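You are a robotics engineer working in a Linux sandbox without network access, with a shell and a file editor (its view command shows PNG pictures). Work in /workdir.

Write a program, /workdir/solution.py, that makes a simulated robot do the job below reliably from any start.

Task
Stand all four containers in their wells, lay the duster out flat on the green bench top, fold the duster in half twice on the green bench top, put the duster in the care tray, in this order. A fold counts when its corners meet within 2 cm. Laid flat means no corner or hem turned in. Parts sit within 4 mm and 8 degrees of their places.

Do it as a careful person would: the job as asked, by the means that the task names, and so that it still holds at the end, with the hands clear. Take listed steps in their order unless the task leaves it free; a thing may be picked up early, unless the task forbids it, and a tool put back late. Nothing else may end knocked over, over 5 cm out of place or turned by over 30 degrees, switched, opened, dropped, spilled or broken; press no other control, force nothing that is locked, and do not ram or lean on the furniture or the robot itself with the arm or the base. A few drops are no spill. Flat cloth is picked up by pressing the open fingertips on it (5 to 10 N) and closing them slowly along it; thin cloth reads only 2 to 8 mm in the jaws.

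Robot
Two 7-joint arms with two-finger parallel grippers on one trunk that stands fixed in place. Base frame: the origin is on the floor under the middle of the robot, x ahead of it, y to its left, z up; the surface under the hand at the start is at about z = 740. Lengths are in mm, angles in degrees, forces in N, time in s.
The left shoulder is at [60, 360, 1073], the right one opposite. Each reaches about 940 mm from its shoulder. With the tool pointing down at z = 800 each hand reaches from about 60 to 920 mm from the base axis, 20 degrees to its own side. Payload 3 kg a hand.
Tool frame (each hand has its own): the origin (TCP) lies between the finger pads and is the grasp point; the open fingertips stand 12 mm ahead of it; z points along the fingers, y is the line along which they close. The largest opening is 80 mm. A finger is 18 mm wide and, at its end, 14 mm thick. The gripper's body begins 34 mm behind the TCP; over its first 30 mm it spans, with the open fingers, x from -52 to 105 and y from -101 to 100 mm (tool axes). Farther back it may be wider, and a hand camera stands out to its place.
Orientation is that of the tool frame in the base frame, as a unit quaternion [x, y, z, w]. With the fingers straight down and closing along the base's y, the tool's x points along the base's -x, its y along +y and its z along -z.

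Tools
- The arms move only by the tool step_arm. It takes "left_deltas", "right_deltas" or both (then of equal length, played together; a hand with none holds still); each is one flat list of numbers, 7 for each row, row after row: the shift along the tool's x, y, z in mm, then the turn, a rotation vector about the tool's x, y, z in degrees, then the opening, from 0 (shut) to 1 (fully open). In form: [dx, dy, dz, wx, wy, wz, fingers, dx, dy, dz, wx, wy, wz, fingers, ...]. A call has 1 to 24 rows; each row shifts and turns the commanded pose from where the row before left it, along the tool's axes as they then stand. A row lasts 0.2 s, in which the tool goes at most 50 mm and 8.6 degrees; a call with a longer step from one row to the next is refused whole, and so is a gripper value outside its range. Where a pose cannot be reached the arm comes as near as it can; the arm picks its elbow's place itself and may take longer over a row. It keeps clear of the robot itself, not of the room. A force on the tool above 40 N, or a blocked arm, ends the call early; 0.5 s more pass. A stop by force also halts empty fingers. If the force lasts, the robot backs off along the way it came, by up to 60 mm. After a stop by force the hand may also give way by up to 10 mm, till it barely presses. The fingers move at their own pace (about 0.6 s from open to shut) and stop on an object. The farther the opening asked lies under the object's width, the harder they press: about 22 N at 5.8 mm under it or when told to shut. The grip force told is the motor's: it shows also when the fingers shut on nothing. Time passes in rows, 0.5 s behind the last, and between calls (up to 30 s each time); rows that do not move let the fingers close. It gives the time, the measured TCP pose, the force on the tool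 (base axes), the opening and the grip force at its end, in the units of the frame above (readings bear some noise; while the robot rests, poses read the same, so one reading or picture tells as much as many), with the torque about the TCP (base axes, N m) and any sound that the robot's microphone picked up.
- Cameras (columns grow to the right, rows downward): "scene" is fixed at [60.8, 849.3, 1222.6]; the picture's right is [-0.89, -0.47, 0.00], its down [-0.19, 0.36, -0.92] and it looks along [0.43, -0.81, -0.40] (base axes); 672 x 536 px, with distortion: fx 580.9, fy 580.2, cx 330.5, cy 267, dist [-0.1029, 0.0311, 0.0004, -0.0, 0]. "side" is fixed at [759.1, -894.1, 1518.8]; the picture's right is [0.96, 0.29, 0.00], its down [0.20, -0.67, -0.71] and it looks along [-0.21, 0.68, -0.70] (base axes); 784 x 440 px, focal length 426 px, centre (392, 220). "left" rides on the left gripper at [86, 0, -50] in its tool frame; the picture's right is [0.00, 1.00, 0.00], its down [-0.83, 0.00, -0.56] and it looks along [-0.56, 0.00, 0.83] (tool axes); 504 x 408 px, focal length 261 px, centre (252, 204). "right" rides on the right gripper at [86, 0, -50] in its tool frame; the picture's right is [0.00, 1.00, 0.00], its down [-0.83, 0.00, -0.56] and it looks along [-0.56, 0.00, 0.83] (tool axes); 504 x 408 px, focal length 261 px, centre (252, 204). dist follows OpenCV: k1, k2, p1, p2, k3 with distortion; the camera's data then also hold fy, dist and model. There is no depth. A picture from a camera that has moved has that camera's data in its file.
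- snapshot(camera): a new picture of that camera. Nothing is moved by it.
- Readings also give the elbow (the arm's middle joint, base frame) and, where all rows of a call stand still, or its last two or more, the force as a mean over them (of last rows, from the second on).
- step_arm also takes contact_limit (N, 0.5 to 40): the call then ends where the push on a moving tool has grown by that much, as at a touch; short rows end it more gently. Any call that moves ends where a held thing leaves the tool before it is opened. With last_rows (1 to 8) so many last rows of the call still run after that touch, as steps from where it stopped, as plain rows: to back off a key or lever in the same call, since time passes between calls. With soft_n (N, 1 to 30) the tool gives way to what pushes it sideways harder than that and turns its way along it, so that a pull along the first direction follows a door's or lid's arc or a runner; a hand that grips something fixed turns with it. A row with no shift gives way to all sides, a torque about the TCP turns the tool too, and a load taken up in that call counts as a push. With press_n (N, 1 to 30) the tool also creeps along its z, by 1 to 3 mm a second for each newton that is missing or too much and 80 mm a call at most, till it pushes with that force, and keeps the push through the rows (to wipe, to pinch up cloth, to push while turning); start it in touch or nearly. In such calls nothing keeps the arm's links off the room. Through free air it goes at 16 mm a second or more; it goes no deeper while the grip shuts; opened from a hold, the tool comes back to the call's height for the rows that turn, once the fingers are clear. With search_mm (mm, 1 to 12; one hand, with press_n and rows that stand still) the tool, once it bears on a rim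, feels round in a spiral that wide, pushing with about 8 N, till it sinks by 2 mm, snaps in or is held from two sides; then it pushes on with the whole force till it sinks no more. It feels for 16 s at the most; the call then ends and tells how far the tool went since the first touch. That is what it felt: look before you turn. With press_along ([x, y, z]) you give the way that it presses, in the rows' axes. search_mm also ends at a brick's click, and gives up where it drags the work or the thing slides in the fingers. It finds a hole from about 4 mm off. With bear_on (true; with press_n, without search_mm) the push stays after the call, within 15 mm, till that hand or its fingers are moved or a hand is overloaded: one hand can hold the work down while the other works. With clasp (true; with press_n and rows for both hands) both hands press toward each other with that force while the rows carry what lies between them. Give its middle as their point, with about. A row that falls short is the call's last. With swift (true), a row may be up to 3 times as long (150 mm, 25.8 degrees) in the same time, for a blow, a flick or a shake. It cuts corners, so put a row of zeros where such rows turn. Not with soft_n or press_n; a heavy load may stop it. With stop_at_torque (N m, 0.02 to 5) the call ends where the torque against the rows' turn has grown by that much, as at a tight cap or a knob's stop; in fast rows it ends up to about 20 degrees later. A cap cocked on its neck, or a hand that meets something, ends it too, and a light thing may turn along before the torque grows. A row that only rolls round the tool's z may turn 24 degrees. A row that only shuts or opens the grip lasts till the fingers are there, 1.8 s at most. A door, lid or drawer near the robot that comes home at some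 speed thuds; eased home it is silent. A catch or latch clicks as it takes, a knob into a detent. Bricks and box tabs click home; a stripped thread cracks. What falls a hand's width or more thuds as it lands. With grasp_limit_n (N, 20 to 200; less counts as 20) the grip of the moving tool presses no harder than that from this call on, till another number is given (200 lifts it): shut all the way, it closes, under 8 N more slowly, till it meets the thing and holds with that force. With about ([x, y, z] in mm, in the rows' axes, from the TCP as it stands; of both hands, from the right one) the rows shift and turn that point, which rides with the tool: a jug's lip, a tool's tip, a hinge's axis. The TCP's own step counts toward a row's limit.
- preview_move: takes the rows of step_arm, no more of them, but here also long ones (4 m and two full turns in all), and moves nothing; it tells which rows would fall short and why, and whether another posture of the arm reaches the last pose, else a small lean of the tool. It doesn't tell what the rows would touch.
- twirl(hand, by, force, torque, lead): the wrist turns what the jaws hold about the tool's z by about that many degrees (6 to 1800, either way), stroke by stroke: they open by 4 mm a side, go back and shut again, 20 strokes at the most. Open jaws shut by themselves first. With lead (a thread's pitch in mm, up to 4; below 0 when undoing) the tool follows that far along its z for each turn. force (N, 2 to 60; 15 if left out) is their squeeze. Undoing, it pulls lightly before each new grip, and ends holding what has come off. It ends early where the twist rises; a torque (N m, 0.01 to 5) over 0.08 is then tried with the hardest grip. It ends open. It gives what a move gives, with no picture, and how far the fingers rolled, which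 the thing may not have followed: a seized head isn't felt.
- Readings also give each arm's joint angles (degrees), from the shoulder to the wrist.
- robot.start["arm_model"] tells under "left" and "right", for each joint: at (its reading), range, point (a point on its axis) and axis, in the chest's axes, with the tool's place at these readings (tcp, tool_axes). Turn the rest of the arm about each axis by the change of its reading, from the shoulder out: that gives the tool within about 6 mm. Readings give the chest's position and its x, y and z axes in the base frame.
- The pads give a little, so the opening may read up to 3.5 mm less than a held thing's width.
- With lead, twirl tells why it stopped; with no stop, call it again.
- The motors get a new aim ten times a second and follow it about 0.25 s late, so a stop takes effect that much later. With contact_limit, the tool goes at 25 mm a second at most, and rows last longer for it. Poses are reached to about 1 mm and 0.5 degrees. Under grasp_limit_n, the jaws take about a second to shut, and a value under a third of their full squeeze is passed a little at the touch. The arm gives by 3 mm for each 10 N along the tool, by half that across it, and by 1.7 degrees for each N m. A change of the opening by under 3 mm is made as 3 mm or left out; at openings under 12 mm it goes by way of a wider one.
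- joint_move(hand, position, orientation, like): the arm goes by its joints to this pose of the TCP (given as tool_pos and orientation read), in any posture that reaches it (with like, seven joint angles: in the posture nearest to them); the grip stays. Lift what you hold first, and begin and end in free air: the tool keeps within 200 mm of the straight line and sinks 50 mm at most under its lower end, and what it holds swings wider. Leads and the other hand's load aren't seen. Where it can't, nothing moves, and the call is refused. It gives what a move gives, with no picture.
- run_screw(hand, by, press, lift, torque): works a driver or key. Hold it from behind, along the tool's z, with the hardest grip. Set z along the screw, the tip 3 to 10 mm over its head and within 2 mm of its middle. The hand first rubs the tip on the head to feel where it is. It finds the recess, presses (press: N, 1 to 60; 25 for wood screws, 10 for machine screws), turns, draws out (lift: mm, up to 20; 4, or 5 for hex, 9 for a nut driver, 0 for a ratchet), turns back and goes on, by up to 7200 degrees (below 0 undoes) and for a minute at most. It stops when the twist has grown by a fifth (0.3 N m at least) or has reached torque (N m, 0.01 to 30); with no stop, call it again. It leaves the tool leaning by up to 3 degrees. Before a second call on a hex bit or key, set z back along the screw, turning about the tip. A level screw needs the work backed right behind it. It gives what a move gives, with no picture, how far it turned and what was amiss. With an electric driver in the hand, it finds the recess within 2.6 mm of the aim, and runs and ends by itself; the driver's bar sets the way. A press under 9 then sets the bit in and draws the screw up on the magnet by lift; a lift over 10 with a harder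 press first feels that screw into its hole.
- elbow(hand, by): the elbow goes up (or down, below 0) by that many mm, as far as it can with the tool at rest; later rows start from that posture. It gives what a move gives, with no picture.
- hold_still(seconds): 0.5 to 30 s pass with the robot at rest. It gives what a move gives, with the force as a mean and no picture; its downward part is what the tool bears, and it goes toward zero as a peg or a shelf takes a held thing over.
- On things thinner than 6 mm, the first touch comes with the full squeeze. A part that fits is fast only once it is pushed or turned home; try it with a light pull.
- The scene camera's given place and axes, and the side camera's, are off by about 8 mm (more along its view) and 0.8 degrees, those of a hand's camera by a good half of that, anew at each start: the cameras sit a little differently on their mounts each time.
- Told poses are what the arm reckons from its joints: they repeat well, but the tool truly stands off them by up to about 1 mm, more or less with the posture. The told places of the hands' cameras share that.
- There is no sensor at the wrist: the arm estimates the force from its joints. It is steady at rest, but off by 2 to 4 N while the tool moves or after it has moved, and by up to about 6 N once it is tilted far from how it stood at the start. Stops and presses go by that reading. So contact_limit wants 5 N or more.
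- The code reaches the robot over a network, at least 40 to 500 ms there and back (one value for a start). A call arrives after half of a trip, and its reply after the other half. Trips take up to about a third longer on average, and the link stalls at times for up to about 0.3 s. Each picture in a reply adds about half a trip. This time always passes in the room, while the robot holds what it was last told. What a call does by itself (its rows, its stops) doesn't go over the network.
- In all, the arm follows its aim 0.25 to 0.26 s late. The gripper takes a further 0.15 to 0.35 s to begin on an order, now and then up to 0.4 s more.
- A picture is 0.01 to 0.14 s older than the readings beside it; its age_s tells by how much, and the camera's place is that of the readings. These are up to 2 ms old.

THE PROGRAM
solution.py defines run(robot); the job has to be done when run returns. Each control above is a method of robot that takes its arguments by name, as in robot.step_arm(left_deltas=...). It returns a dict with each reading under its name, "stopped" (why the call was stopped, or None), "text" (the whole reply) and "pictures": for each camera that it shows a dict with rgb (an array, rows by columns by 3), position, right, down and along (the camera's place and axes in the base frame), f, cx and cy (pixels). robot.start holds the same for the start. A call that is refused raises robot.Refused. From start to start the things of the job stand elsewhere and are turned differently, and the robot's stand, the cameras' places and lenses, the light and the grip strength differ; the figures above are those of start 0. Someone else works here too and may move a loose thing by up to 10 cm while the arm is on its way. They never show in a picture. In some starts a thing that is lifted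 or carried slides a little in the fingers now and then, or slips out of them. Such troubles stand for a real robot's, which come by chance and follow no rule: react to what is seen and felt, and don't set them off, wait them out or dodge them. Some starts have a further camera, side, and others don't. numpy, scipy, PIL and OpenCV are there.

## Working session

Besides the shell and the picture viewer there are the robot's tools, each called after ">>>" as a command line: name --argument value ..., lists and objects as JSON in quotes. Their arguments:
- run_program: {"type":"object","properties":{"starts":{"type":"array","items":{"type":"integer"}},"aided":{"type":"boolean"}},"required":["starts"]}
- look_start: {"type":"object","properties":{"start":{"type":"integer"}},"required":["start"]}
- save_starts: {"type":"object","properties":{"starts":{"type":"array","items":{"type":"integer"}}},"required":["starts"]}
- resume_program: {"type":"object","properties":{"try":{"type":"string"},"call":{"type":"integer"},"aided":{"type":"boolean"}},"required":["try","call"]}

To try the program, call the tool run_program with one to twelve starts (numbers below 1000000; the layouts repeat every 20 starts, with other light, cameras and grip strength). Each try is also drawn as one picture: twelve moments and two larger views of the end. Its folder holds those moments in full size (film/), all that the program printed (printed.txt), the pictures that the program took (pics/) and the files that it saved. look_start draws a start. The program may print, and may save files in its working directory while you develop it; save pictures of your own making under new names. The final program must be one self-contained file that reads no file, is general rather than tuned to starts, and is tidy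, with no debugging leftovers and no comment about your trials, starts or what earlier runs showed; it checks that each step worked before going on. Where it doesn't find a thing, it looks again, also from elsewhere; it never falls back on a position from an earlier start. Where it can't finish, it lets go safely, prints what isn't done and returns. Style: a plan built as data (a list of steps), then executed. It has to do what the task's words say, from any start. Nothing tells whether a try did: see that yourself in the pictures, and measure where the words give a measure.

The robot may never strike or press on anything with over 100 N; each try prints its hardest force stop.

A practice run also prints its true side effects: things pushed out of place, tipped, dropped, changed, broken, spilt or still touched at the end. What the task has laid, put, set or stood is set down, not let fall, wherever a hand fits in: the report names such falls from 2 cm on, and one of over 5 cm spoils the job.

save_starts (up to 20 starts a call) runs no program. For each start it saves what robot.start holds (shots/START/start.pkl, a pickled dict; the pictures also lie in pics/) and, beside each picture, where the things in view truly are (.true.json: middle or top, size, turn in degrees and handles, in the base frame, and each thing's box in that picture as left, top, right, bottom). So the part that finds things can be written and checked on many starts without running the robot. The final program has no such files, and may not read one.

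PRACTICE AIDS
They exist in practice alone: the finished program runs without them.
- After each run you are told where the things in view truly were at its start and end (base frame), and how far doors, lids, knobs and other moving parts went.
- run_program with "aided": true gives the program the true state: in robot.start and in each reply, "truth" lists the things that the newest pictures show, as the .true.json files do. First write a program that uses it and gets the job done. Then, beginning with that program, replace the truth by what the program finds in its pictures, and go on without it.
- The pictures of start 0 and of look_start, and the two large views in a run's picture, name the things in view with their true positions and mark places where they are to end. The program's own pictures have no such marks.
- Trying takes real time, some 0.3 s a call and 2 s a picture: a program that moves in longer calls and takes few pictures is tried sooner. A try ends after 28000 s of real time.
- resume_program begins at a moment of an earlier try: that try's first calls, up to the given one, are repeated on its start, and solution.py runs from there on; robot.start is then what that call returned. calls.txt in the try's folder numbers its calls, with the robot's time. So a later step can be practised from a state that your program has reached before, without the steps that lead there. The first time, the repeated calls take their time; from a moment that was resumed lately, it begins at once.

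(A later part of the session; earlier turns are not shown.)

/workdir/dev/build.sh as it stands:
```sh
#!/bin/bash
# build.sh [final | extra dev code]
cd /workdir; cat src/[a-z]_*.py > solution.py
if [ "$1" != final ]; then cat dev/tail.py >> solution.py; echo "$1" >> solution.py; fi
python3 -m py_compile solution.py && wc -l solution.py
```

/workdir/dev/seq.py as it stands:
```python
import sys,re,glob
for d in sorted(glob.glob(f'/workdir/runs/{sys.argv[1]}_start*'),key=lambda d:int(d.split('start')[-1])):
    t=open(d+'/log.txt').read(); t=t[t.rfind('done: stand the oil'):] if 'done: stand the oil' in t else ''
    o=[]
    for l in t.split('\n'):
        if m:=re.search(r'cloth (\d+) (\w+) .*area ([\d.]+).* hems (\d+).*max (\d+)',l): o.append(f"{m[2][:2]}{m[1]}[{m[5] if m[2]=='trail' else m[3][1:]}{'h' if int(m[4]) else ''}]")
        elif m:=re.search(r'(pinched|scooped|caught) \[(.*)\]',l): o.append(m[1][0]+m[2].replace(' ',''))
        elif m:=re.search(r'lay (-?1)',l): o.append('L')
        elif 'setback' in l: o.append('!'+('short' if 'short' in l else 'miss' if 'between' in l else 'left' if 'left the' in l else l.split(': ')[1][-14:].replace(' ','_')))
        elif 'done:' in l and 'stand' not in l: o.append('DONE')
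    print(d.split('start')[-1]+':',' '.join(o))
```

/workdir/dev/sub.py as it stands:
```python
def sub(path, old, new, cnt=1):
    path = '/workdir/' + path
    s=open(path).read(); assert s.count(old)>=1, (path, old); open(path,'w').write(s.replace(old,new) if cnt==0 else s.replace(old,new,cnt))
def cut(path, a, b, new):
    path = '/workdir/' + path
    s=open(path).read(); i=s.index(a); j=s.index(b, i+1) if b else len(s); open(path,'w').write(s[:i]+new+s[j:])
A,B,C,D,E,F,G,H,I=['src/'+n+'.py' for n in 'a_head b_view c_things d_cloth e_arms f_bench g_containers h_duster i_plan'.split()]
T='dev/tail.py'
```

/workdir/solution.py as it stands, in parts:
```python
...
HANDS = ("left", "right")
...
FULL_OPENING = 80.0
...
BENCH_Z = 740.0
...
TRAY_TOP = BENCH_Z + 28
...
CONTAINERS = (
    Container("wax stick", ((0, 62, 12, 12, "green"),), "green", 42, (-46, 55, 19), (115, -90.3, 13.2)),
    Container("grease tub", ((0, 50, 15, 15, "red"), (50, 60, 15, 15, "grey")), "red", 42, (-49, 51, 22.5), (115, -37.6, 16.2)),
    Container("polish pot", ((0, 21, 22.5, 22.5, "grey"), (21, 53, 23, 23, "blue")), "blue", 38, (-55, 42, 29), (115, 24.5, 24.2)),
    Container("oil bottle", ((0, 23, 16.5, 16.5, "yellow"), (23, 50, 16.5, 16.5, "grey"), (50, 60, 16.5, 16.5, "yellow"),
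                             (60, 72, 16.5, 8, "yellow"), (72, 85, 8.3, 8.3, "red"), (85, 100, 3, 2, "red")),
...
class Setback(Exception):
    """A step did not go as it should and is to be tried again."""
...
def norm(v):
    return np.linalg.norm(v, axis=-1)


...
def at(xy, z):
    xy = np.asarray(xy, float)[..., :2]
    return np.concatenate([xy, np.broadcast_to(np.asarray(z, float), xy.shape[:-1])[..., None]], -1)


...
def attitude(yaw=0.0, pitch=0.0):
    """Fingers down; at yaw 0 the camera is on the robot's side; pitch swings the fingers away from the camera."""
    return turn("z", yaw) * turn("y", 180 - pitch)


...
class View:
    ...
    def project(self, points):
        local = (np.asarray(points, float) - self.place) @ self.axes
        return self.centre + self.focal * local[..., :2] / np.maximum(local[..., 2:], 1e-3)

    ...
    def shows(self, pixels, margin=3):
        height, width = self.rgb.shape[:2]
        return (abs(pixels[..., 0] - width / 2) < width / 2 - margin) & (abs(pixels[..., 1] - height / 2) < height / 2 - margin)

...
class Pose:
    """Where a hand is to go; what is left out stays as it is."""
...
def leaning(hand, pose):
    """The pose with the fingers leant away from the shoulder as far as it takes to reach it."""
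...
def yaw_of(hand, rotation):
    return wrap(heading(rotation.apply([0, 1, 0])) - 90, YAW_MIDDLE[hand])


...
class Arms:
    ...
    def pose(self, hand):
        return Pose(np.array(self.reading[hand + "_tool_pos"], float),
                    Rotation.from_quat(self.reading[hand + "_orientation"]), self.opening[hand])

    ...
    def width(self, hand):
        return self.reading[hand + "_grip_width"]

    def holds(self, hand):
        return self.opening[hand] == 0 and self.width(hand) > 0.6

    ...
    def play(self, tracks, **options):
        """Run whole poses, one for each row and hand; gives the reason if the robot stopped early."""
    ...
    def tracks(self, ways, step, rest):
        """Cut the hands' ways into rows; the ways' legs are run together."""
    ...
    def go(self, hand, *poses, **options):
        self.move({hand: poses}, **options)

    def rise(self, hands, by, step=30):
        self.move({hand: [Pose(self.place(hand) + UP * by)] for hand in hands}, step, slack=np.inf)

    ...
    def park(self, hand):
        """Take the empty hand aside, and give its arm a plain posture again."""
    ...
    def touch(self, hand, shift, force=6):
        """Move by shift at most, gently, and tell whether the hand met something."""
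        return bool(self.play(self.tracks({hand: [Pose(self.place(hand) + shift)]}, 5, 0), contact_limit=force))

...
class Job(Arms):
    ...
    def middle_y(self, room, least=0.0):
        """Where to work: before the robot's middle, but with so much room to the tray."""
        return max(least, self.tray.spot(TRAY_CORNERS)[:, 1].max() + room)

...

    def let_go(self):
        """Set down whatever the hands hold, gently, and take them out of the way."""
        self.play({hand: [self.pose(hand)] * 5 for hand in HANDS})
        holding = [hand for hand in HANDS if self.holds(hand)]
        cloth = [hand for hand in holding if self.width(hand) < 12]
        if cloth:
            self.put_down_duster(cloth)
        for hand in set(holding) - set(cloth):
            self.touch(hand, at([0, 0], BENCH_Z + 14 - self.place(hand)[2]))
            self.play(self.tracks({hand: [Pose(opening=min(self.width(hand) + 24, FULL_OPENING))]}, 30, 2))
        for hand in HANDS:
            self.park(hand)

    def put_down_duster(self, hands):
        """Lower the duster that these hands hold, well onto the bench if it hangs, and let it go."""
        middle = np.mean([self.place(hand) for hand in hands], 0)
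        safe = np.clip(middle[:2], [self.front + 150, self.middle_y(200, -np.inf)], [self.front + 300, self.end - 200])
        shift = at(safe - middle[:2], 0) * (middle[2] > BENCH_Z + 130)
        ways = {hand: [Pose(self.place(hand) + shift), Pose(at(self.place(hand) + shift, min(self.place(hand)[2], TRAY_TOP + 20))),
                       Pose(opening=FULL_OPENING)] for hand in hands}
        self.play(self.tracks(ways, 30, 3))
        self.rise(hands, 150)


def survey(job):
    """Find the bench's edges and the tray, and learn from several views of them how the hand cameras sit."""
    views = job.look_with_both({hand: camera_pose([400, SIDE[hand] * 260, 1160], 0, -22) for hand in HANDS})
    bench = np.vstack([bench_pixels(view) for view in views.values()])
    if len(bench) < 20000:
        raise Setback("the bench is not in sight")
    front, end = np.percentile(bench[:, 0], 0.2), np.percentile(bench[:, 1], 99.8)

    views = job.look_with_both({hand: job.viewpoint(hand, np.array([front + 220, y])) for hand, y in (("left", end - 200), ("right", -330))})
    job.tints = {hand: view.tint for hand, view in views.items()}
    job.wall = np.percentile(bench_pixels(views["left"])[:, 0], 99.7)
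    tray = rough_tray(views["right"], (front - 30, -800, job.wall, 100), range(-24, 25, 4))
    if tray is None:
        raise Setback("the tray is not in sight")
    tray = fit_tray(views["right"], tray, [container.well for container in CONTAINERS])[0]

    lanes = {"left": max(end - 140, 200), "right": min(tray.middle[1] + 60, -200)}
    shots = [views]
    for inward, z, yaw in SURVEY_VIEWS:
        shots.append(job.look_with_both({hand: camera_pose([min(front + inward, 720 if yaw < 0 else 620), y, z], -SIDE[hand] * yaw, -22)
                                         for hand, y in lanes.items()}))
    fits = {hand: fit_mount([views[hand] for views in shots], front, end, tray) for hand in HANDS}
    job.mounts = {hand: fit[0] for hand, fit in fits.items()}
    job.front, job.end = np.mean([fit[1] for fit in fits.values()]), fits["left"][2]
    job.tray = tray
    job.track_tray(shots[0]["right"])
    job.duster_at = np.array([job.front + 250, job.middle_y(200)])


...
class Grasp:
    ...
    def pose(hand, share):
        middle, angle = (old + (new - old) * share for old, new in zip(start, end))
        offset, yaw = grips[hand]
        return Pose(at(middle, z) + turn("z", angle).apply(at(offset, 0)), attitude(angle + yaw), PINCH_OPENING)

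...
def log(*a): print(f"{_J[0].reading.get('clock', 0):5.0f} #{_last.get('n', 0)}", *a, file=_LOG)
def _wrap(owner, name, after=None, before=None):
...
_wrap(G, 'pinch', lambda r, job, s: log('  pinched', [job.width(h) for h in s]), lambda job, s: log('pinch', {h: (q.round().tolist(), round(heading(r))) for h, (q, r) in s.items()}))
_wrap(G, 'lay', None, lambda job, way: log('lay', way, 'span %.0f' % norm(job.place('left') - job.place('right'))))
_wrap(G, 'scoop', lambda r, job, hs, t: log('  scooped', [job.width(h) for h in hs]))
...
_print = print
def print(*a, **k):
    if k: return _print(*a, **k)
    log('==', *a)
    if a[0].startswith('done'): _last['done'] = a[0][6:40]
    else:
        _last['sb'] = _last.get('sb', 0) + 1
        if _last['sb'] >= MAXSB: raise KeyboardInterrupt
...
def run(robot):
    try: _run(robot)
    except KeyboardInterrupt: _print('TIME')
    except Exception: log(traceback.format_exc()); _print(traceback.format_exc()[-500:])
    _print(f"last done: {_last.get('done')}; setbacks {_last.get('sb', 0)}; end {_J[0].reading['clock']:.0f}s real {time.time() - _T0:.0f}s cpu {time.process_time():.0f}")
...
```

>>> run_program --starts '[3,6,7,9,10,11,12,14]' --aided true

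```text
start 3: the program ran to its end; ended at 299 s after 152 calls; force stops 0; side effects: ca cloth is still touched; picture: runs/073_start3/film.png
truly, at the start (base frame, mm): light oil bottle middle [431.0, 213.0, 790.0], turned 125.0 degrees; metal polish pot middle [565.0, 245.0, 766.0], turned 54.0 degrees; grease tub middle [511.0, 173.0, 770.0], turned 51.0 degrees; wax stick middle [492.0, 292.0, 771.0], turned 92.0 degrees; duster middle [537.0, -42.0, 763.0], its own corners [[534.0, -47.0, 741.0], [532.0, 65.0, 741.0], [566.0, -43.0, 794.0], [541.0, -186.0, 741.0]], 20% lying open; green bench top top [610.0, -35.0, 740.0], turned 90.0 degrees; care tray top [504.0, -350.0, 748.0], turned 90.0 degrees; light switch rocker middle [884.0, 250.0, 1193.0], turned to 7.0 degrees (shut -7.0, open 7.0); care tray middle [535.0, -350.0, 754.0], turned -90.0 degrees
truly, at the end (base frame, mm): light oil bottle middle [651.0, -265.0, 798.0], turned -176.0 degrees; metal polish pot middle [651.0, -327.0, 774.0], turned -141.0 degrees; grease tub middle [650.0, -389.0, 778.0], turned -9.0 degrees; wax stick middle [651.0, -439.0, 779.0], turned -132.0 degrees; duster middle [571.0, -14.0, 1206.0], its own corners [[554.0, -25.0, 1132.0], [605.0, -53.0, 1018.0], [533.0, 34.0, 1111.0], [559.0, -23.0, 1305.0]], 16% lying open; green bench top top [610.0, -35.0, 740.0], turned 90.0 degrees; care tray top [504.0, -350.0, 748.0], turned 90.0 degrees; care tray middle [535.0, -350.0, 754.0], turned -90.0 degrees; light switch rocker middle [884.0, 250.0, 1193.0], turned to 7.0 degrees (shut -7.0, open 7.0)
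truly, parts that move: light switch rocker turns from -7 (shut) to 7 (open) degrees: 7 at the start, 7 to 7 on the way, 7 at the end; door lever turns from 0 (shut) to 40 (open) degrees: -0 at the start, -0 to -0 on the way, -0 at the end
^^^^
  File "solution.py", line 1638, in run
    step.do(job)
    ~~~~~~~^^^^^
  File "solution.py", line 1739, in _do
    f(job)
    ~^^^^^
  File "solution.py", line 1448, in flatten
    spread_out(job, cloth)
    ~~~~~~~~~~^^^^^^^^^^^^
  File "solution.py", line 1425, in spread_out
    shape = see_hanging(job, holder)
  File "solution.py", line 1357, in see_hanging
    rough = lowest(carve(views, top - [0, 0, 300], (150, 0, 190), 3))
            ^^^^^^
NameError: name 'lowest' is not defined

last done: stand the oil bottle in its well; setbacks 0; end 298s real 245s cpu 12

start 6: the program ran to its end; ended at 317 s after 182 calls; force stops 0; side effects: ca cloth is still touched; picture: runs/073_start6/film.png
truly, at the start (base frame, mm): light oil bottle middle [471.0, 353.0, 790.0], turned -15.0 degrees; metal polish pot middle [719.0, 236.0, 766.0], turned 93.0 degrees; grease tub middle [542.0, 301.0, 770.0], turned 130.0 degrees; wax stick middle [667.0, 89.0, 771.0], turned 21.0 degrees; duster middle [531.0, -43.0, 762.0], its own corners [[536.0, -38.0, 741.0], [556.0, 53.0, 742.0], [479.0, 22.0, 797.0], [476.0, -145.0, 741.0]], 25% lying open; green bench top top [560.0, -35.0, 740.0], turned 90.0 degrees; care tray top [454.0, -350.0, 748.0], turned 90.0 degrees; light switch rocker middle [834.0, 250.0, 1193.0], turned to 7.0 degrees (shut -7.0, open 7.0); care tray middle [485.0, -350.0, 754.0], turned -90.0 degrees
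truly, at the end (base frame, mm): light oil bottle middle [601.0, -265.0, 798.0], turned 60.0 degrees; metal polish pot middle [601.0, -327.0, 774.0], turned 128.0 degrees; grease tub middle [601.0, -389.0, 778.0], turned -5.0 degrees; wax stick middle [602.0, -441.0, 779.0], turned 81.0 degrees; duster middle [564.0, 11.0, 1274.0], its own corners [[585.0, 28.0, 1234.0], [624.0, -37.0, 1269.0], [535.0, 68.0, 1203.0], [510.0, -26.0, 1143.0]], 13% lying open; green bench top top [560.0, -35.0, 740.0], turned 90.0 degrees; care tray top [454.0, -350.0, 748.0], turned 90.0 degrees; care tray middle [485.0, -350.0, 754.0], turned -90.0 degrees; light switch rocker middle [834.0, 250.0, 1193.0], turned to 7.0 degrees (shut -7.0, open 7.0)
truly, parts that move: light switch rocker turns from -7 (shut) to 7 (open) degrees: 7 at the start, 7 to 7 on the way, 7 at the end
^^^^
  File "solution.py", line 1638, in run
    step.do(job)
    ~~~~~~~^^^^^
  File "solution.py", line 1739, in _do
    f(job)
    ~^^^^^
  File "solution.py", line 1448, in flatten
    spread_out(job, cloth)
    ~~~~~~~~~~^^^^^^^^^^^^
  File "solution.py", line 1425, in spread_out
    shape = see_hanging(job, holder)
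  File "solution.py", line 1357, in see_hanging
    rough = lowest(carve(views, top - [0, 0, 300], (150, 0, 190), 3))
            ^^^^^^
NameError: name 'lowest' is not defined

last done: stand the oil bottle in its well; setbacks 1; end 317s real 263s cpu 15

start 7: the program ran to its end; ended at 292 s after 175 calls; force stops 0; side effects: ca cloth is still touched; picture: runs/073_start7/film.png
truly, at the start (base frame, mm): light oil bottle middle [576.0, 304.0, 790.0], turned 157.0 degrees; metal polish pot middle [477.0, 134.0, 766.0], turned -112.0 degrees; grease tub middle [718.0, 325.0, 770.0], turned 40.0 degrees; wax stick middle [462.0, 318.0, 771.0], turned 144.0 degrees; duster middle [722.0, 7.0, 760.0], its own corners [[716.0, -11.0, 741.0], [654.0, 100.0, 761.0], [659.0, -18.0, 784.0], [776.0, -125.0, 741.0]], 25% lying open; green bench top top [660.0, -35.0, 740.0], turned 90.0 degrees; care tray top [554.0, -350.0, 748.0], turned 90.0 degrees; light switch rocker middle [933.0, 250.0, 1193.0], turned to 7.0 degrees (shut -7.0, open 7.0); care tray middle [585.0, -350.0, 754.0], turned -90.0 degrees
truly, at the end (base frame, mm): light oil bottle middle [701.0, -265.0, 798.0], turned -143.0 degrees; metal polish pot middle [701.0, -326.0, 774.0], turned -50.0 degrees; grease tub middle [701.0, -389.0, 778.0], turned 71.0 degrees; wax stick middle [702.0, -439.0, 779.0], turned -156.0 degrees; duster middle [589.0, -49.0, 1287.0], its own corners [[584.0, -91.0, 1359.0], [556.0, -5.0, 1321.0], [614.0, -3.0, 1161.0], [608.0, -118.0, 1161.0]], 11% lying open; green bench top top [660.0, -35.0, 740.0], turned 90.0 degrees; care tray top [554.0, -350.0, 748.0], turned 90.0 degrees; care tray middle [585.0, -350.0, 754.0], turned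 -90.0 degrees
truly, parts that move: light switch rocker turns from -7 (shut) to 7 (open) degrees: 7 at the start, 7 to 7 on the way, 7 at the end; door lever turns from 0 (shut) to 40 (open) degrees: -0 at the start, -0 to -0 on the way, -0 at the end
^^^^
  File "solution.py", line 1638, in run
    step.do(job)
    ~~~~~~~^^^^^
  File "solution.py", line 1739, in _do
    f(job)
    ~^^^^^
  File "solution.py", line 1448, in flatten
    spread_out(job, cloth)
    ~~~~~~~~~~^^^^^^^^^^^^
  File "solution.py", line 1425, in spread_out
    shape = see_hanging(job, holder)
  File "solution.py", line 1357, in see_hanging
    rough = lowest(carve(views, top - [0, 0, 300], (150, 0, 190), 3))
            ^^^^^^
NameError: name 'lowest' is not defined

last done: stand the oil bottle in its well; setbacks 0; end 292s real 247s cpu 16

start 9: the program ran to its end; ended at 235 s after 141 calls; force stops 0; side effects: ca cloth is still touched; picture: runs/073_start9/film.png
truly, at the start (base frame, mm): light oil bottle middle [607.0, 134.0, 790.0], turned 134.0 degrees; metal polish pot middle [459.0, 112.0, 766.0], turned -66.0 degrees; grease tub middle [557.0, 300.0, 770.0], turned 41.0 degrees; wax stick middle [574.0, 221.0, 771.0], turned 73.0 degrees; duster middle [534.0, -99.0, 764.0], its own corners [[530.0, -96.0, 741.0], [477.0, 2.0, 760.0], [475.0, -70.0, 821.0], [551.0, -222.0, 741.0]], 24% lying open; green bench top top [610.0, -85.0, 740.0], turned 90.0 degrees; care tray top [504.0, -400.0, 748.0], turned 90.0 degrees; light switch rocker middle [884.0, 200.0, 1193.0], turned to 7.0 degrees (shut -7.0, open 7.0); care tray middle [535.0, -400.0, 754.0], turned -90.0 degrees
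truly, at the end (base frame, mm): light oil bottle middle [650.0, -315.0, 798.0], turned -166.0 degrees; metal polish pot middle [651.0, -376.0, 774.0], turned -5.0 degrees; grease tub middle [652.0, -439.0, 778.0], turned 87.0 degrees; wax stick middle [652.0, -489.0, 779.0], turned -152.0 degrees; duster middle [568.0, 13.0, 1191.0], its own corners [[583.0, 35.0, 1060.0], [534.0, -3.0, 1007.0], [528.0, -60.0, 1199.0], [621.0, 0.0, 1308.0]], 14% lying open; green bench top top [610.0, -85.0, 740.0], turned 90.0 degrees; care tray top [504.0, -400.0, 748.0], turned 90.0 degrees; care tray middle [535.0, -400.0, 754.0], turned -90.0 degrees; light switch rocker middle [884.0, 200.0, 1193.0], turned to 7.0 degrees (shut -7.0, open 7.0)
truly, parts that move: light switch rocker turns from -7 (shut) to 7 (open) degrees: 7 at the start, 7 to 7 on the way, 7 at the end
^^^^
  File "solution.py", line 1638, in run
    step.do(job)
    ~~~~~~~^^^^^
  File "solution.py", line 1739, in _do
    f(job)
    ~^^^^^
  File "solution.py", line 1448, in flatten
    spread_out(job, cloth)
    ~~~~~~~~~~^^^^^^^^^^^^
  File "solution.py", line 1425, in spread_out
    shape = see_hanging(job, holder)
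  File "solution.py", line 1357, in see_hanging
    rough = lowest(carve(views, top - [0, 0, 300], (150, 0, 190), 3))
            ^^^^^^
NameError: name 'lowest' is not defined

last done: stand the oil bottle in its well; setbacks 0; end 235s real 193s cpu 13

start 10: the program ran to its end; ended at 279 s after 167 calls; force stops 0; side effects: ca cloth is still touched; picture: runs/073_start10/film.png
truly, at the start (base frame, mm): light oil bottle middle [566.0, 318.0, 790.0], turned 95.0 degrees; metal polish pot middle [846.0, 338.0, 766.0], turned 124.0 degrees; grease tub middle [640.0, 208.0, 770.0], turned -62.0 degrees; wax stick middle [588.0, 207.0, 771.0], turned 99.0 degrees; duster middle [719.0, -20.0, 766.0], its own corners [[724.0, -31.0, 741.0], [698.0, 58.0, 741.0], [686.0, 34.0, 830.0], [701.0, -147.0, 741.0]], 22% lying open; care tray top [654.0, -350.0, 748.0], turned 90.0 degrees; care tray middle [685.0, -350.0, 754.0], turned -90.0 degrees
truly, at the end (base frame, mm): light oil bottle middle [801.0, -265.0, 798.0], turned 154.0 degrees; metal polish pot middle [801.0, -325.0, 774.0], turned 169.0 degrees; grease tub middle [801.0, -389.0, 778.0], turned -3.0 degrees; wax stick middle [800.0, -440.0, 779.0], turned 40.0 degrees; duster middle [632.0, -33.0, 1315.0], its own corners [[642.0, -81.0, 1364.0], [569.0, -32.0, 1321.0], [690.0, -12.0, 1227.0], [693.0, -68.0, 1187.0]], 11% lying open; green bench top top [760.0, -35.0, 740.0], turned 90.0 degrees; care tray top [654.0, -350.0, 748.0], turned 90.0 degrees; care tray middle [685.0, -350.0, 754.0], turned -90.0 degrees
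truly, parts that move: light switch rocker turns from -7 (shut) to 7 (open) degrees: 7 at the start, 7 to 7 on the way, 7 at the end
^^^^
  File "solution.py", line 1638, in run
    step.do(job)
    ~~~~~~~^^^^^
  File "solution.py", line 1739, in _do
    f(job)
    ~^^^^^
  File "solution.py", line 1448, in flatten
    spread_out(job, cloth)
    ~~~~~~~~~~^^^^^^^^^^^^
  File "solution.py", line 1425, in spread_out
    shape = see_hanging(job, holder)
  File "solution.py", line 1357, in see_hanging
    rough = lowest(carve(views, top - [0, 0, 300], (150, 0, 190), 3))
            ^^^^^^
NameError: name 'lowest' is not defined

last done: stand the oil bottle in its well; setbacks 1; end 279s real 255s cpu 14

start 11: the program ran to its end; ended at 274 s after 150 calls; force stops 0; side effects: ca cloth is still touched; picture: runs/073_start11/film.png
truly, at the start (base frame, mm): light oil bottle middle [458.0, 221.0, 790.0], turned 30.0 degrees; metal polish pot middle [669.0, 98.0, 766.0], turned 154.0 degrees; grease tub middle [362.0, 103.0, 770.0], turned 163.0 degrees; wax stick middle [516.0, 335.0, 771.0], turned 111.0 degrees; duster middle [474.0, -82.0, 761.0], its own corners [[478.0, -98.0, 741.0], [426.0, 14.0, 745.0], [416.0, -124.0, 751.0], [545.0, -225.0, 741.0]], 27% lying open; green bench top top [510.0, -85.0, 740.0], turned 90.0 degrees; care tray top [404.0, -400.0, 748.0], turned 90.0 degrees; light switch rocker middle [784.0, 200.0, 1193.0], turned to 7.0 degrees (shut -7.0, open 7.0); care tray middle [435.0, -400.0, 754.0], turned -90.0 degrees
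truly, at the end (base frame, mm): light oil bottle middle [551.0, -314.0, 798.0], turned 89.0 degrees; metal polish pot middle [550.0, -377.0, 774.0], turned -146.0 degrees; grease tub middle [550.0, -439.0, 778.0], turned -137.0 degrees; wax stick middle [551.0, -491.0, 779.0], turned -145.0 degrees; duster middle [571.0, -1.0, 1190.0], its own corners [[576.0, 2.0, 1083.0], [523.0, -3.0, 993.0], [649.0, -8.0, 1183.0], [584.0, -24.0, 1297.0]], 16% lying open; green bench top top [510.0, -85.0, 740.0], turned 90.0 degrees; care tray top [404.0, -400.0, 748.0], turned 90.0 degrees; light switch rocker middle [784.0, 200.0, 1193.0], turned to 7.0 degrees (shut -7.0, open 7.0); care tray middle [435.0, -400.0, 754.0], turned -90.0 degrees
truly, parts that move: light switch rocker turns from -7 (shut) to 7 (open) degrees: 7 at the start, 7 to 7 on the way, 7 at the end
^^^^
  File "solution.py", line 1638, in run
    step.do(job)
    ~~~~~~~^^^^^
  File "solution.py", line 1739, in _do
    f(job)
    ~^^^^^
  File "solution.py", line 1448, in flatten
    spread_out(job, cloth)
    ~~~~~~~~~~^^^^^^^^^^^^
  File "solution.py", line 1425, in spread_out
    shape = see_hanging(job, holder)
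  File "solution.py", line 1357, in see_hanging
    rough = lowest(carve(views, top - [0, 0, 300], (150, 0, 190), 3))
            ^^^^^^
NameError: name 'lowest' is not defined

last done: stand the oil bottle in its well; setbacks 1; end 274s real 219s cpu 13

start 12: the program ran to its end; ended at 242 s after 144 calls; force stops 0; side effects: ca cloth is still touched; picture: runs/073_start12/film.png
truly, at the start (base frame, mm): light oil bottle middle [565.0, 244.0, 790.0], turned -10.0 degrees; metal polish pot middle [367.0, 199.0, 766.0], turned 90.0 degrees; grease tub middle [504.0, 181.0, 770.0], turned -98.0 degrees; wax stick middle [670.0, 98.0, 771.0], turned 121.0 degrees; duster middle [566.0, -58.0, 760.0], its own corners [[560.0, -44.0, 741.0], [535.0, 53.0, 762.0], [498.0, -75.0, 753.0], [533.0, -200.0, 741.0]], 26% lying open; green bench top top [560.0, -85.0, 740.0], turned 90.0 degrees; care tray top [454.0, -400.0, 748.0], turned 90.0 degrees; light switch rocker middle [833.0, 200.0, 1193.0], turned to 7.0 degrees (shut -7.0, open 7.0); care tray middle [485.0, -400.0, 754.0], turned -90.0 degrees
truly, at the end (base frame, mm): light oil bottle middle [601.0, -314.0, 798.0], turned 49.0 degrees; metal polish pot middle [601.0, -375.0, 774.0], turned 150.0 degrees; grease tub middle [601.0, -439.0, 778.0], turned -38.0 degrees; wax stick middle [601.0, -489.0, 779.0], turned -179.0 degrees; duster middle [580.0, -20.0, 1204.0], its own corners [[604.0, -19.0, 1084.0], [561.0, -12.0, 1026.0], [546.0, -17.0, 1153.0], [528.0, -24.0, 1280.0]], 14% lying open; green bench top top [560.0, -85.0, 740.0], turned 90.0 degrees; care tray top [454.0, -400.0, 748.0], turned 90.0 degrees; care tray middle [485.0, -400.0, 754.0],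 turned -90.0 degrees; light switch rocker middle [833.0, 200.0, 1193.0], turned to 7.0 degrees (shut -7.0, open 7.0)
truly, parts that move: light switch rocker turns from -7 (shut) to 7 (open) degrees: 7 at the start, 7 to 7 on the way, 7 at the end
^^^^
  File "solution.py", line 1638, in run
    step.do(job)
    ~~~~~~~^^^^^
  File "solution.py", line 1739, in _do
    f(job)
    ~^^^^^
  File "solution.py", line 1448, in flatten
    spread_out(job, cloth)
    ~~~~~~~~~~^^^^^^^^^^^^
  File "solution.py", line 1425, in spread_out
    shape = see_hanging(job, holder)
  File "solution.py", line 1357, in see_hanging
    rough = lowest(carve(views, top - [0, 0, 300], (150, 0, 190), 3))
            ^^^^^^
NameError: name 'lowest' is not defined

last done: stand the oil bottle in its well; setbacks 0; end 242s real 200s cpu 13

start 14: the program ran to its end; ended at 324 s after 194 calls; force stops 0; side effects: ca cloth is still touched; picture: runs/073_start14/film.png
truly, at the start (base frame, mm): light oil bottle middle [804.0, 47.0, 790.0], turned 71.0 degrees; metal polish pot middle [594.0, 345.0, 766.0], turned 75.0 degrees; grease tub middle [692.0, 174.0, 770.0], turned 90.0 degrees; wax stick middle [595.0, 140.0, 771.0], turned -168.0 degrees; duster middle [601.0, -16.0, 761.0], its own corners [[586.0, -29.0, 741.0], [628.0, 96.0, 749.0], [541.0, -13.0, 754.0], [539.0, -132.0, 741.0]], 23% lying open; green bench top top [660.0, -35.0, 740.0], turned 90.0 degrees; care tray top [554.0, -350.0, 748.0], turned 90.0 degrees; care tray middle [585.0, -350.0, 754.0], turned -90.0 degrees; light switch rocker middle [934.0, 250.0, 1193.0], turned to 7.0 degrees (shut -7.0, open 7.0)
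truly, at the end (base frame, mm): light oil bottle middle [701.0, -264.0, 798.0], turned 144.0 degrees; metal polish pot middle [702.0, -326.0, 774.0], turned 136.0 degrees; grease tub middle [701.0, -388.0, 778.0], turned 165.0 degrees; wax stick middle [700.0, -440.0, 779.0], turned -113.0 degrees; duster middle [584.0, -34.0, 1239.0], its own corners [[565.0, -100.0, 1129.0], [610.0, -44.0, 1065.0], [596.0, -21.0, 1168.0], [553.0, -21.0, 1320.0]], 13% lying open; green bench top top [660.0, -35.0, 740.0], turned 90.0 degrees; care tray top [554.0, -350.0, 748.0], turned 90.0 degrees; care tray middle [585.0, -350.0, 754.0], turned -90.0 degrees
truly, parts that move: light switch rocker turns from -7 (shut) to 7 (open) degrees: 7 at the start, 7 to 7 on the way, 7 at the end; door lever turns from 0 (shut) to 40 (open) degrees: -0 at the start, -0 to -0 on the way, -0 at the end
^^^^
  File "solution.py", line 1638, in run
    step.do(job)
    ~~~~~~~^^^^^
  File "solution.py", line 1739, in _do
    f(job)
    ~^^^^^
  File "solution.py", line 1448, in flatten
    spread_out(job, cloth)
    ~~~~~~~~~~^^^^^^^^^^^^
  File "solution.py", line 1425, in spread_out
    shape = see_hanging(job, holder)
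  File "solution.py", line 1357, in see_hanging
    rough = lowest(carve(views, top - [0, 0, 300], (150, 0, 190), 3))
            ^^^^^^
NameError: name 'lowest' is not defined

last done: stand the oil bottle in its well; setbacks 2; end 324s real 259s cpu 17
```

```bash
cd /workdir/dev && python3 - <<'E'
from sub import *
open('/workdir/'+D,'a').write('''

def carve(views, middle, half, pitch):
    """The points of a grid that lie within the duster's silhouette in every one of these pictures."""
    points = middle + np.stack(np.meshgrid(*[np.arange(-extent, extent + 1, pitch) for extent in half]), -1).reshape(-1, 3)
    for view in views:
        mask = cv2.morphologyEx(view.masks["yellow"].astype(np.uint8), cv2.MORPH_OPEN, np.ones((2, 2), np.uint8))
        count, labels, stats, _ = cv2.connectedComponentsWithStats(mask)
        largest = max(range(1, count), key=lambda k: stats[k, 4], default=-1)
        silhouette = cv2.dilate((labels == largest).astype(np.uint8), np.ones((3, 3), np.uint8))
        points = points[view.shows(view.project(points))]
        columns, rows = view.project(points).astype(int).T
        points = points[silhouette[rows, columns] > 0]
    if len(points) < 100:
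        raise Setback("the hanging duster is not in sight")
    return points


def lowest(points):
    bottom = points[points[:, 2].argmin()]
    return points[(points[:, 2] < bottom[2] + 3) & (norm(points - bottom) < 20)].mean(0)


def layer(points, z):
    gaps = abs(points[:, 2] - z)
    return points[gaps < gaps.min() + 3]
''')
cut(F,'    def let_go(self):','\n\ndef survey(job):','''    def let_go(self):
        """Set down whatever the hands hold, gently, and take them out of the way."""
        self.play({hand: [self.pose(hand)] * 5 for hand in HANDS})
        holding = sorted((hand for hand in HANDS if self.holds(hand)), key=lambda hand: self.place(hand)[2])
        if len(holding) == 2 and self.place(holding[1])[2] - self.place(holding[0])[2] > 60:
            self.go(holding.pop(0), Pose(opening=FULL_OPENING), rest=2)
        for hand in HANDS:
            if hand not in holding:
                self.park(hand)
        if holding and len(self.stowed) == len(CONTAINERS):
            self.put_down_duster(holding)
        elif holding:
            self.touch(holding[0], at([0, 0], BENCH_Z + 14 - self.place(holding[0])[2]))
            self.play(self.tracks({holding[0]: [Pose(opening=min(self.width(holding[0]) + 24, FULL_OPENING))]}, 30, 2))
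        for hand in holding:
            self.park(hand)

    def put_down_duster(self, hands):
        """Lower the duster that these hands hold, well onto the bench if it hangs, and let it go."""
        middle = np.mean([self.place(hand) for hand in hands], 0)
        safe = np.clip(middle[:2], [self.front + 150, self.middle_y(200, -np.inf)], [self.front + 300, self.end - 200])
        shift, ways = at(safe - middle[:2], 0) * (middle[2] > BENCH_Z + 130), {}
        for hand in hands:
            place, upright = self.place(hand) + shift, attitude(yaw_of(hand, self.pose(hand).attitude))
            ways[hand] = [Pose(place), leaning(hand, Pose(at(place, min(place[2], TRAY_TOP + 20)), upright)), Pose(opening=FULL_OPENING)]
        self.play(self.tracks(ways, 30, 3))
        self.rise(hands, 150)
''')
sub(T,"_wrap(G, 'lay', None, lambda job, way: log('lay', way, 'span %.0f' % norm(job.place('left') - job.place('right'))))","""_wrap(G, 'lay', None, lambda job, way, span, *a: log('lay', way, 'span %.0f' % span, rel((job.place('left') + job.place('right')) / 2)))
def rel(p):
    d = _T.get('duster'); return str((np.array(d['own_corners']) - p).round().astype(int).tolist()).replace(' ', '') if d else None
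_wrap(G, 'see_hanging', lambda r, job, h: log('hang', h, 'L %.0f' % (job.place(h) - lowest(r))[2], 'tip', lowest(r) - job.place(h), 'wid', [np.ptp(layer(r, lowest(r)[2] + k), axis=0)[:2].astype(int).tolist() for k in (60, 70, 80)], rel(job.place(h))))
_wrap(G, 'take_in_air', lambda r, job, h, spot: log('  air', h, r, job.width(h), rel(spot), 'q', np.round(job.reading[h + '_joint angles']).astype(int)))""")
sub(T,"_print(traceback.format_exc()[-500:])","_print(traceback.format_exc()[-100:])")
sub('dev/seq.py',"        elif m:=re.search(r'lay (-?1)',l)","        elif m:=re.search(r'hang \\w+ L (\\d+)',l): o.append('H'+m[1])\n        elif m:=re.search(r'air \\w+ (\\w+) ([-\\d.]+)',l): o.append('a'+(m[2] if m[1]=='True' else 'X'))\n        elif m:=re.search(r'lay (-?1)',l)")
sub('dev/seq.py',"m[3][1:]","m[3].lstrip('0')")
E
cat > names.py <<'E'
import ast,sys,builtins,symtable
src=open('/workdir/solution.py').read(); top=symtable.symtable(src,'s','exec')
defined={s.get_name() for s in top.get_symbols() if s.is_assigned() or s.is_imported() or s.is_namespace()}
used=set()
def walk(t):
    for s in t.get_symbols():
        if s.is_referenced() and (s.is_global() or t is top): used.add(s.get_name())
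    for c in t.get_children(): walk(c)
walk(top)
bad=sorted(used-defined-set(dir(builtins)))
if bad: print('UNDEFINED',bad)
un=sorted(n for n in defined-used if not n.startswith('_') and n not in('run','resume','os','json','sys'))
attrs={n.attr for n in ast.walk(ast.parse(src)) if isinstance(n,ast.Attribute)}
un+=[f.name for c in ast.parse(src).body if isinstance(c,ast.ClassDef) for f in c.body if isinstance(f,ast.FunctionDef) and f.name not in attrs and not f.name.startswith('__')]
if un: print('unused',un)
E
echo 'python3 dev/names.py; python3 -c "import solution" && rm -f log.txt' >> build.sh; cd ..; dev/build.sh "LIMIT=1300; MAXSB=6"
```

```text
1797 solution.py
```

```bash
cd /workdir; ls; wc -l src/*; cat dev/build.sh; tail -5 solution.py
```

```text
__pycache__
dev
pics
runs
shots
solution.py
src
start0
  146 src/a_head.py
  112 src/b_view.py
  213 src/c_things.py
  166 src/d_cloth.py
  156 src/e_arms.py
  164 src/f_bench.py
  272 src/g_containers.py
  411 src/h_duster.py
   41 src/i_plan.py
 1681 total
#!/bin/bash
# build.sh [final | extra dev code]
cd /workdir; cat src/[a-z]_*.py > solution.py
if [ "$1" != final ]; then cat dev/tail.py >> solution.py; echo "$1" >> solution.py; fi
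python3 -m py_compile solution.py && wc -l solution.py
python3 dev/names.py; python3 -c "import solution" && rm -f log.txt
    except KeyboardInterrupt: _print('TIME')
    except Exception: log(traceback.format_exc()); _print(traceback.format_exc()[-100:])
    _print(f"last done: {_last.get('done')}; setbacks {_last.get('sb', 0)}; end {_J[0].reading['clock']:.0f}s real {time.time() - _T0:.0f}s cpu {time.process_time():.0f}")
LIMIT = 3000; MAXSB = 8
LIMIT=1300; MAXSB=6
```

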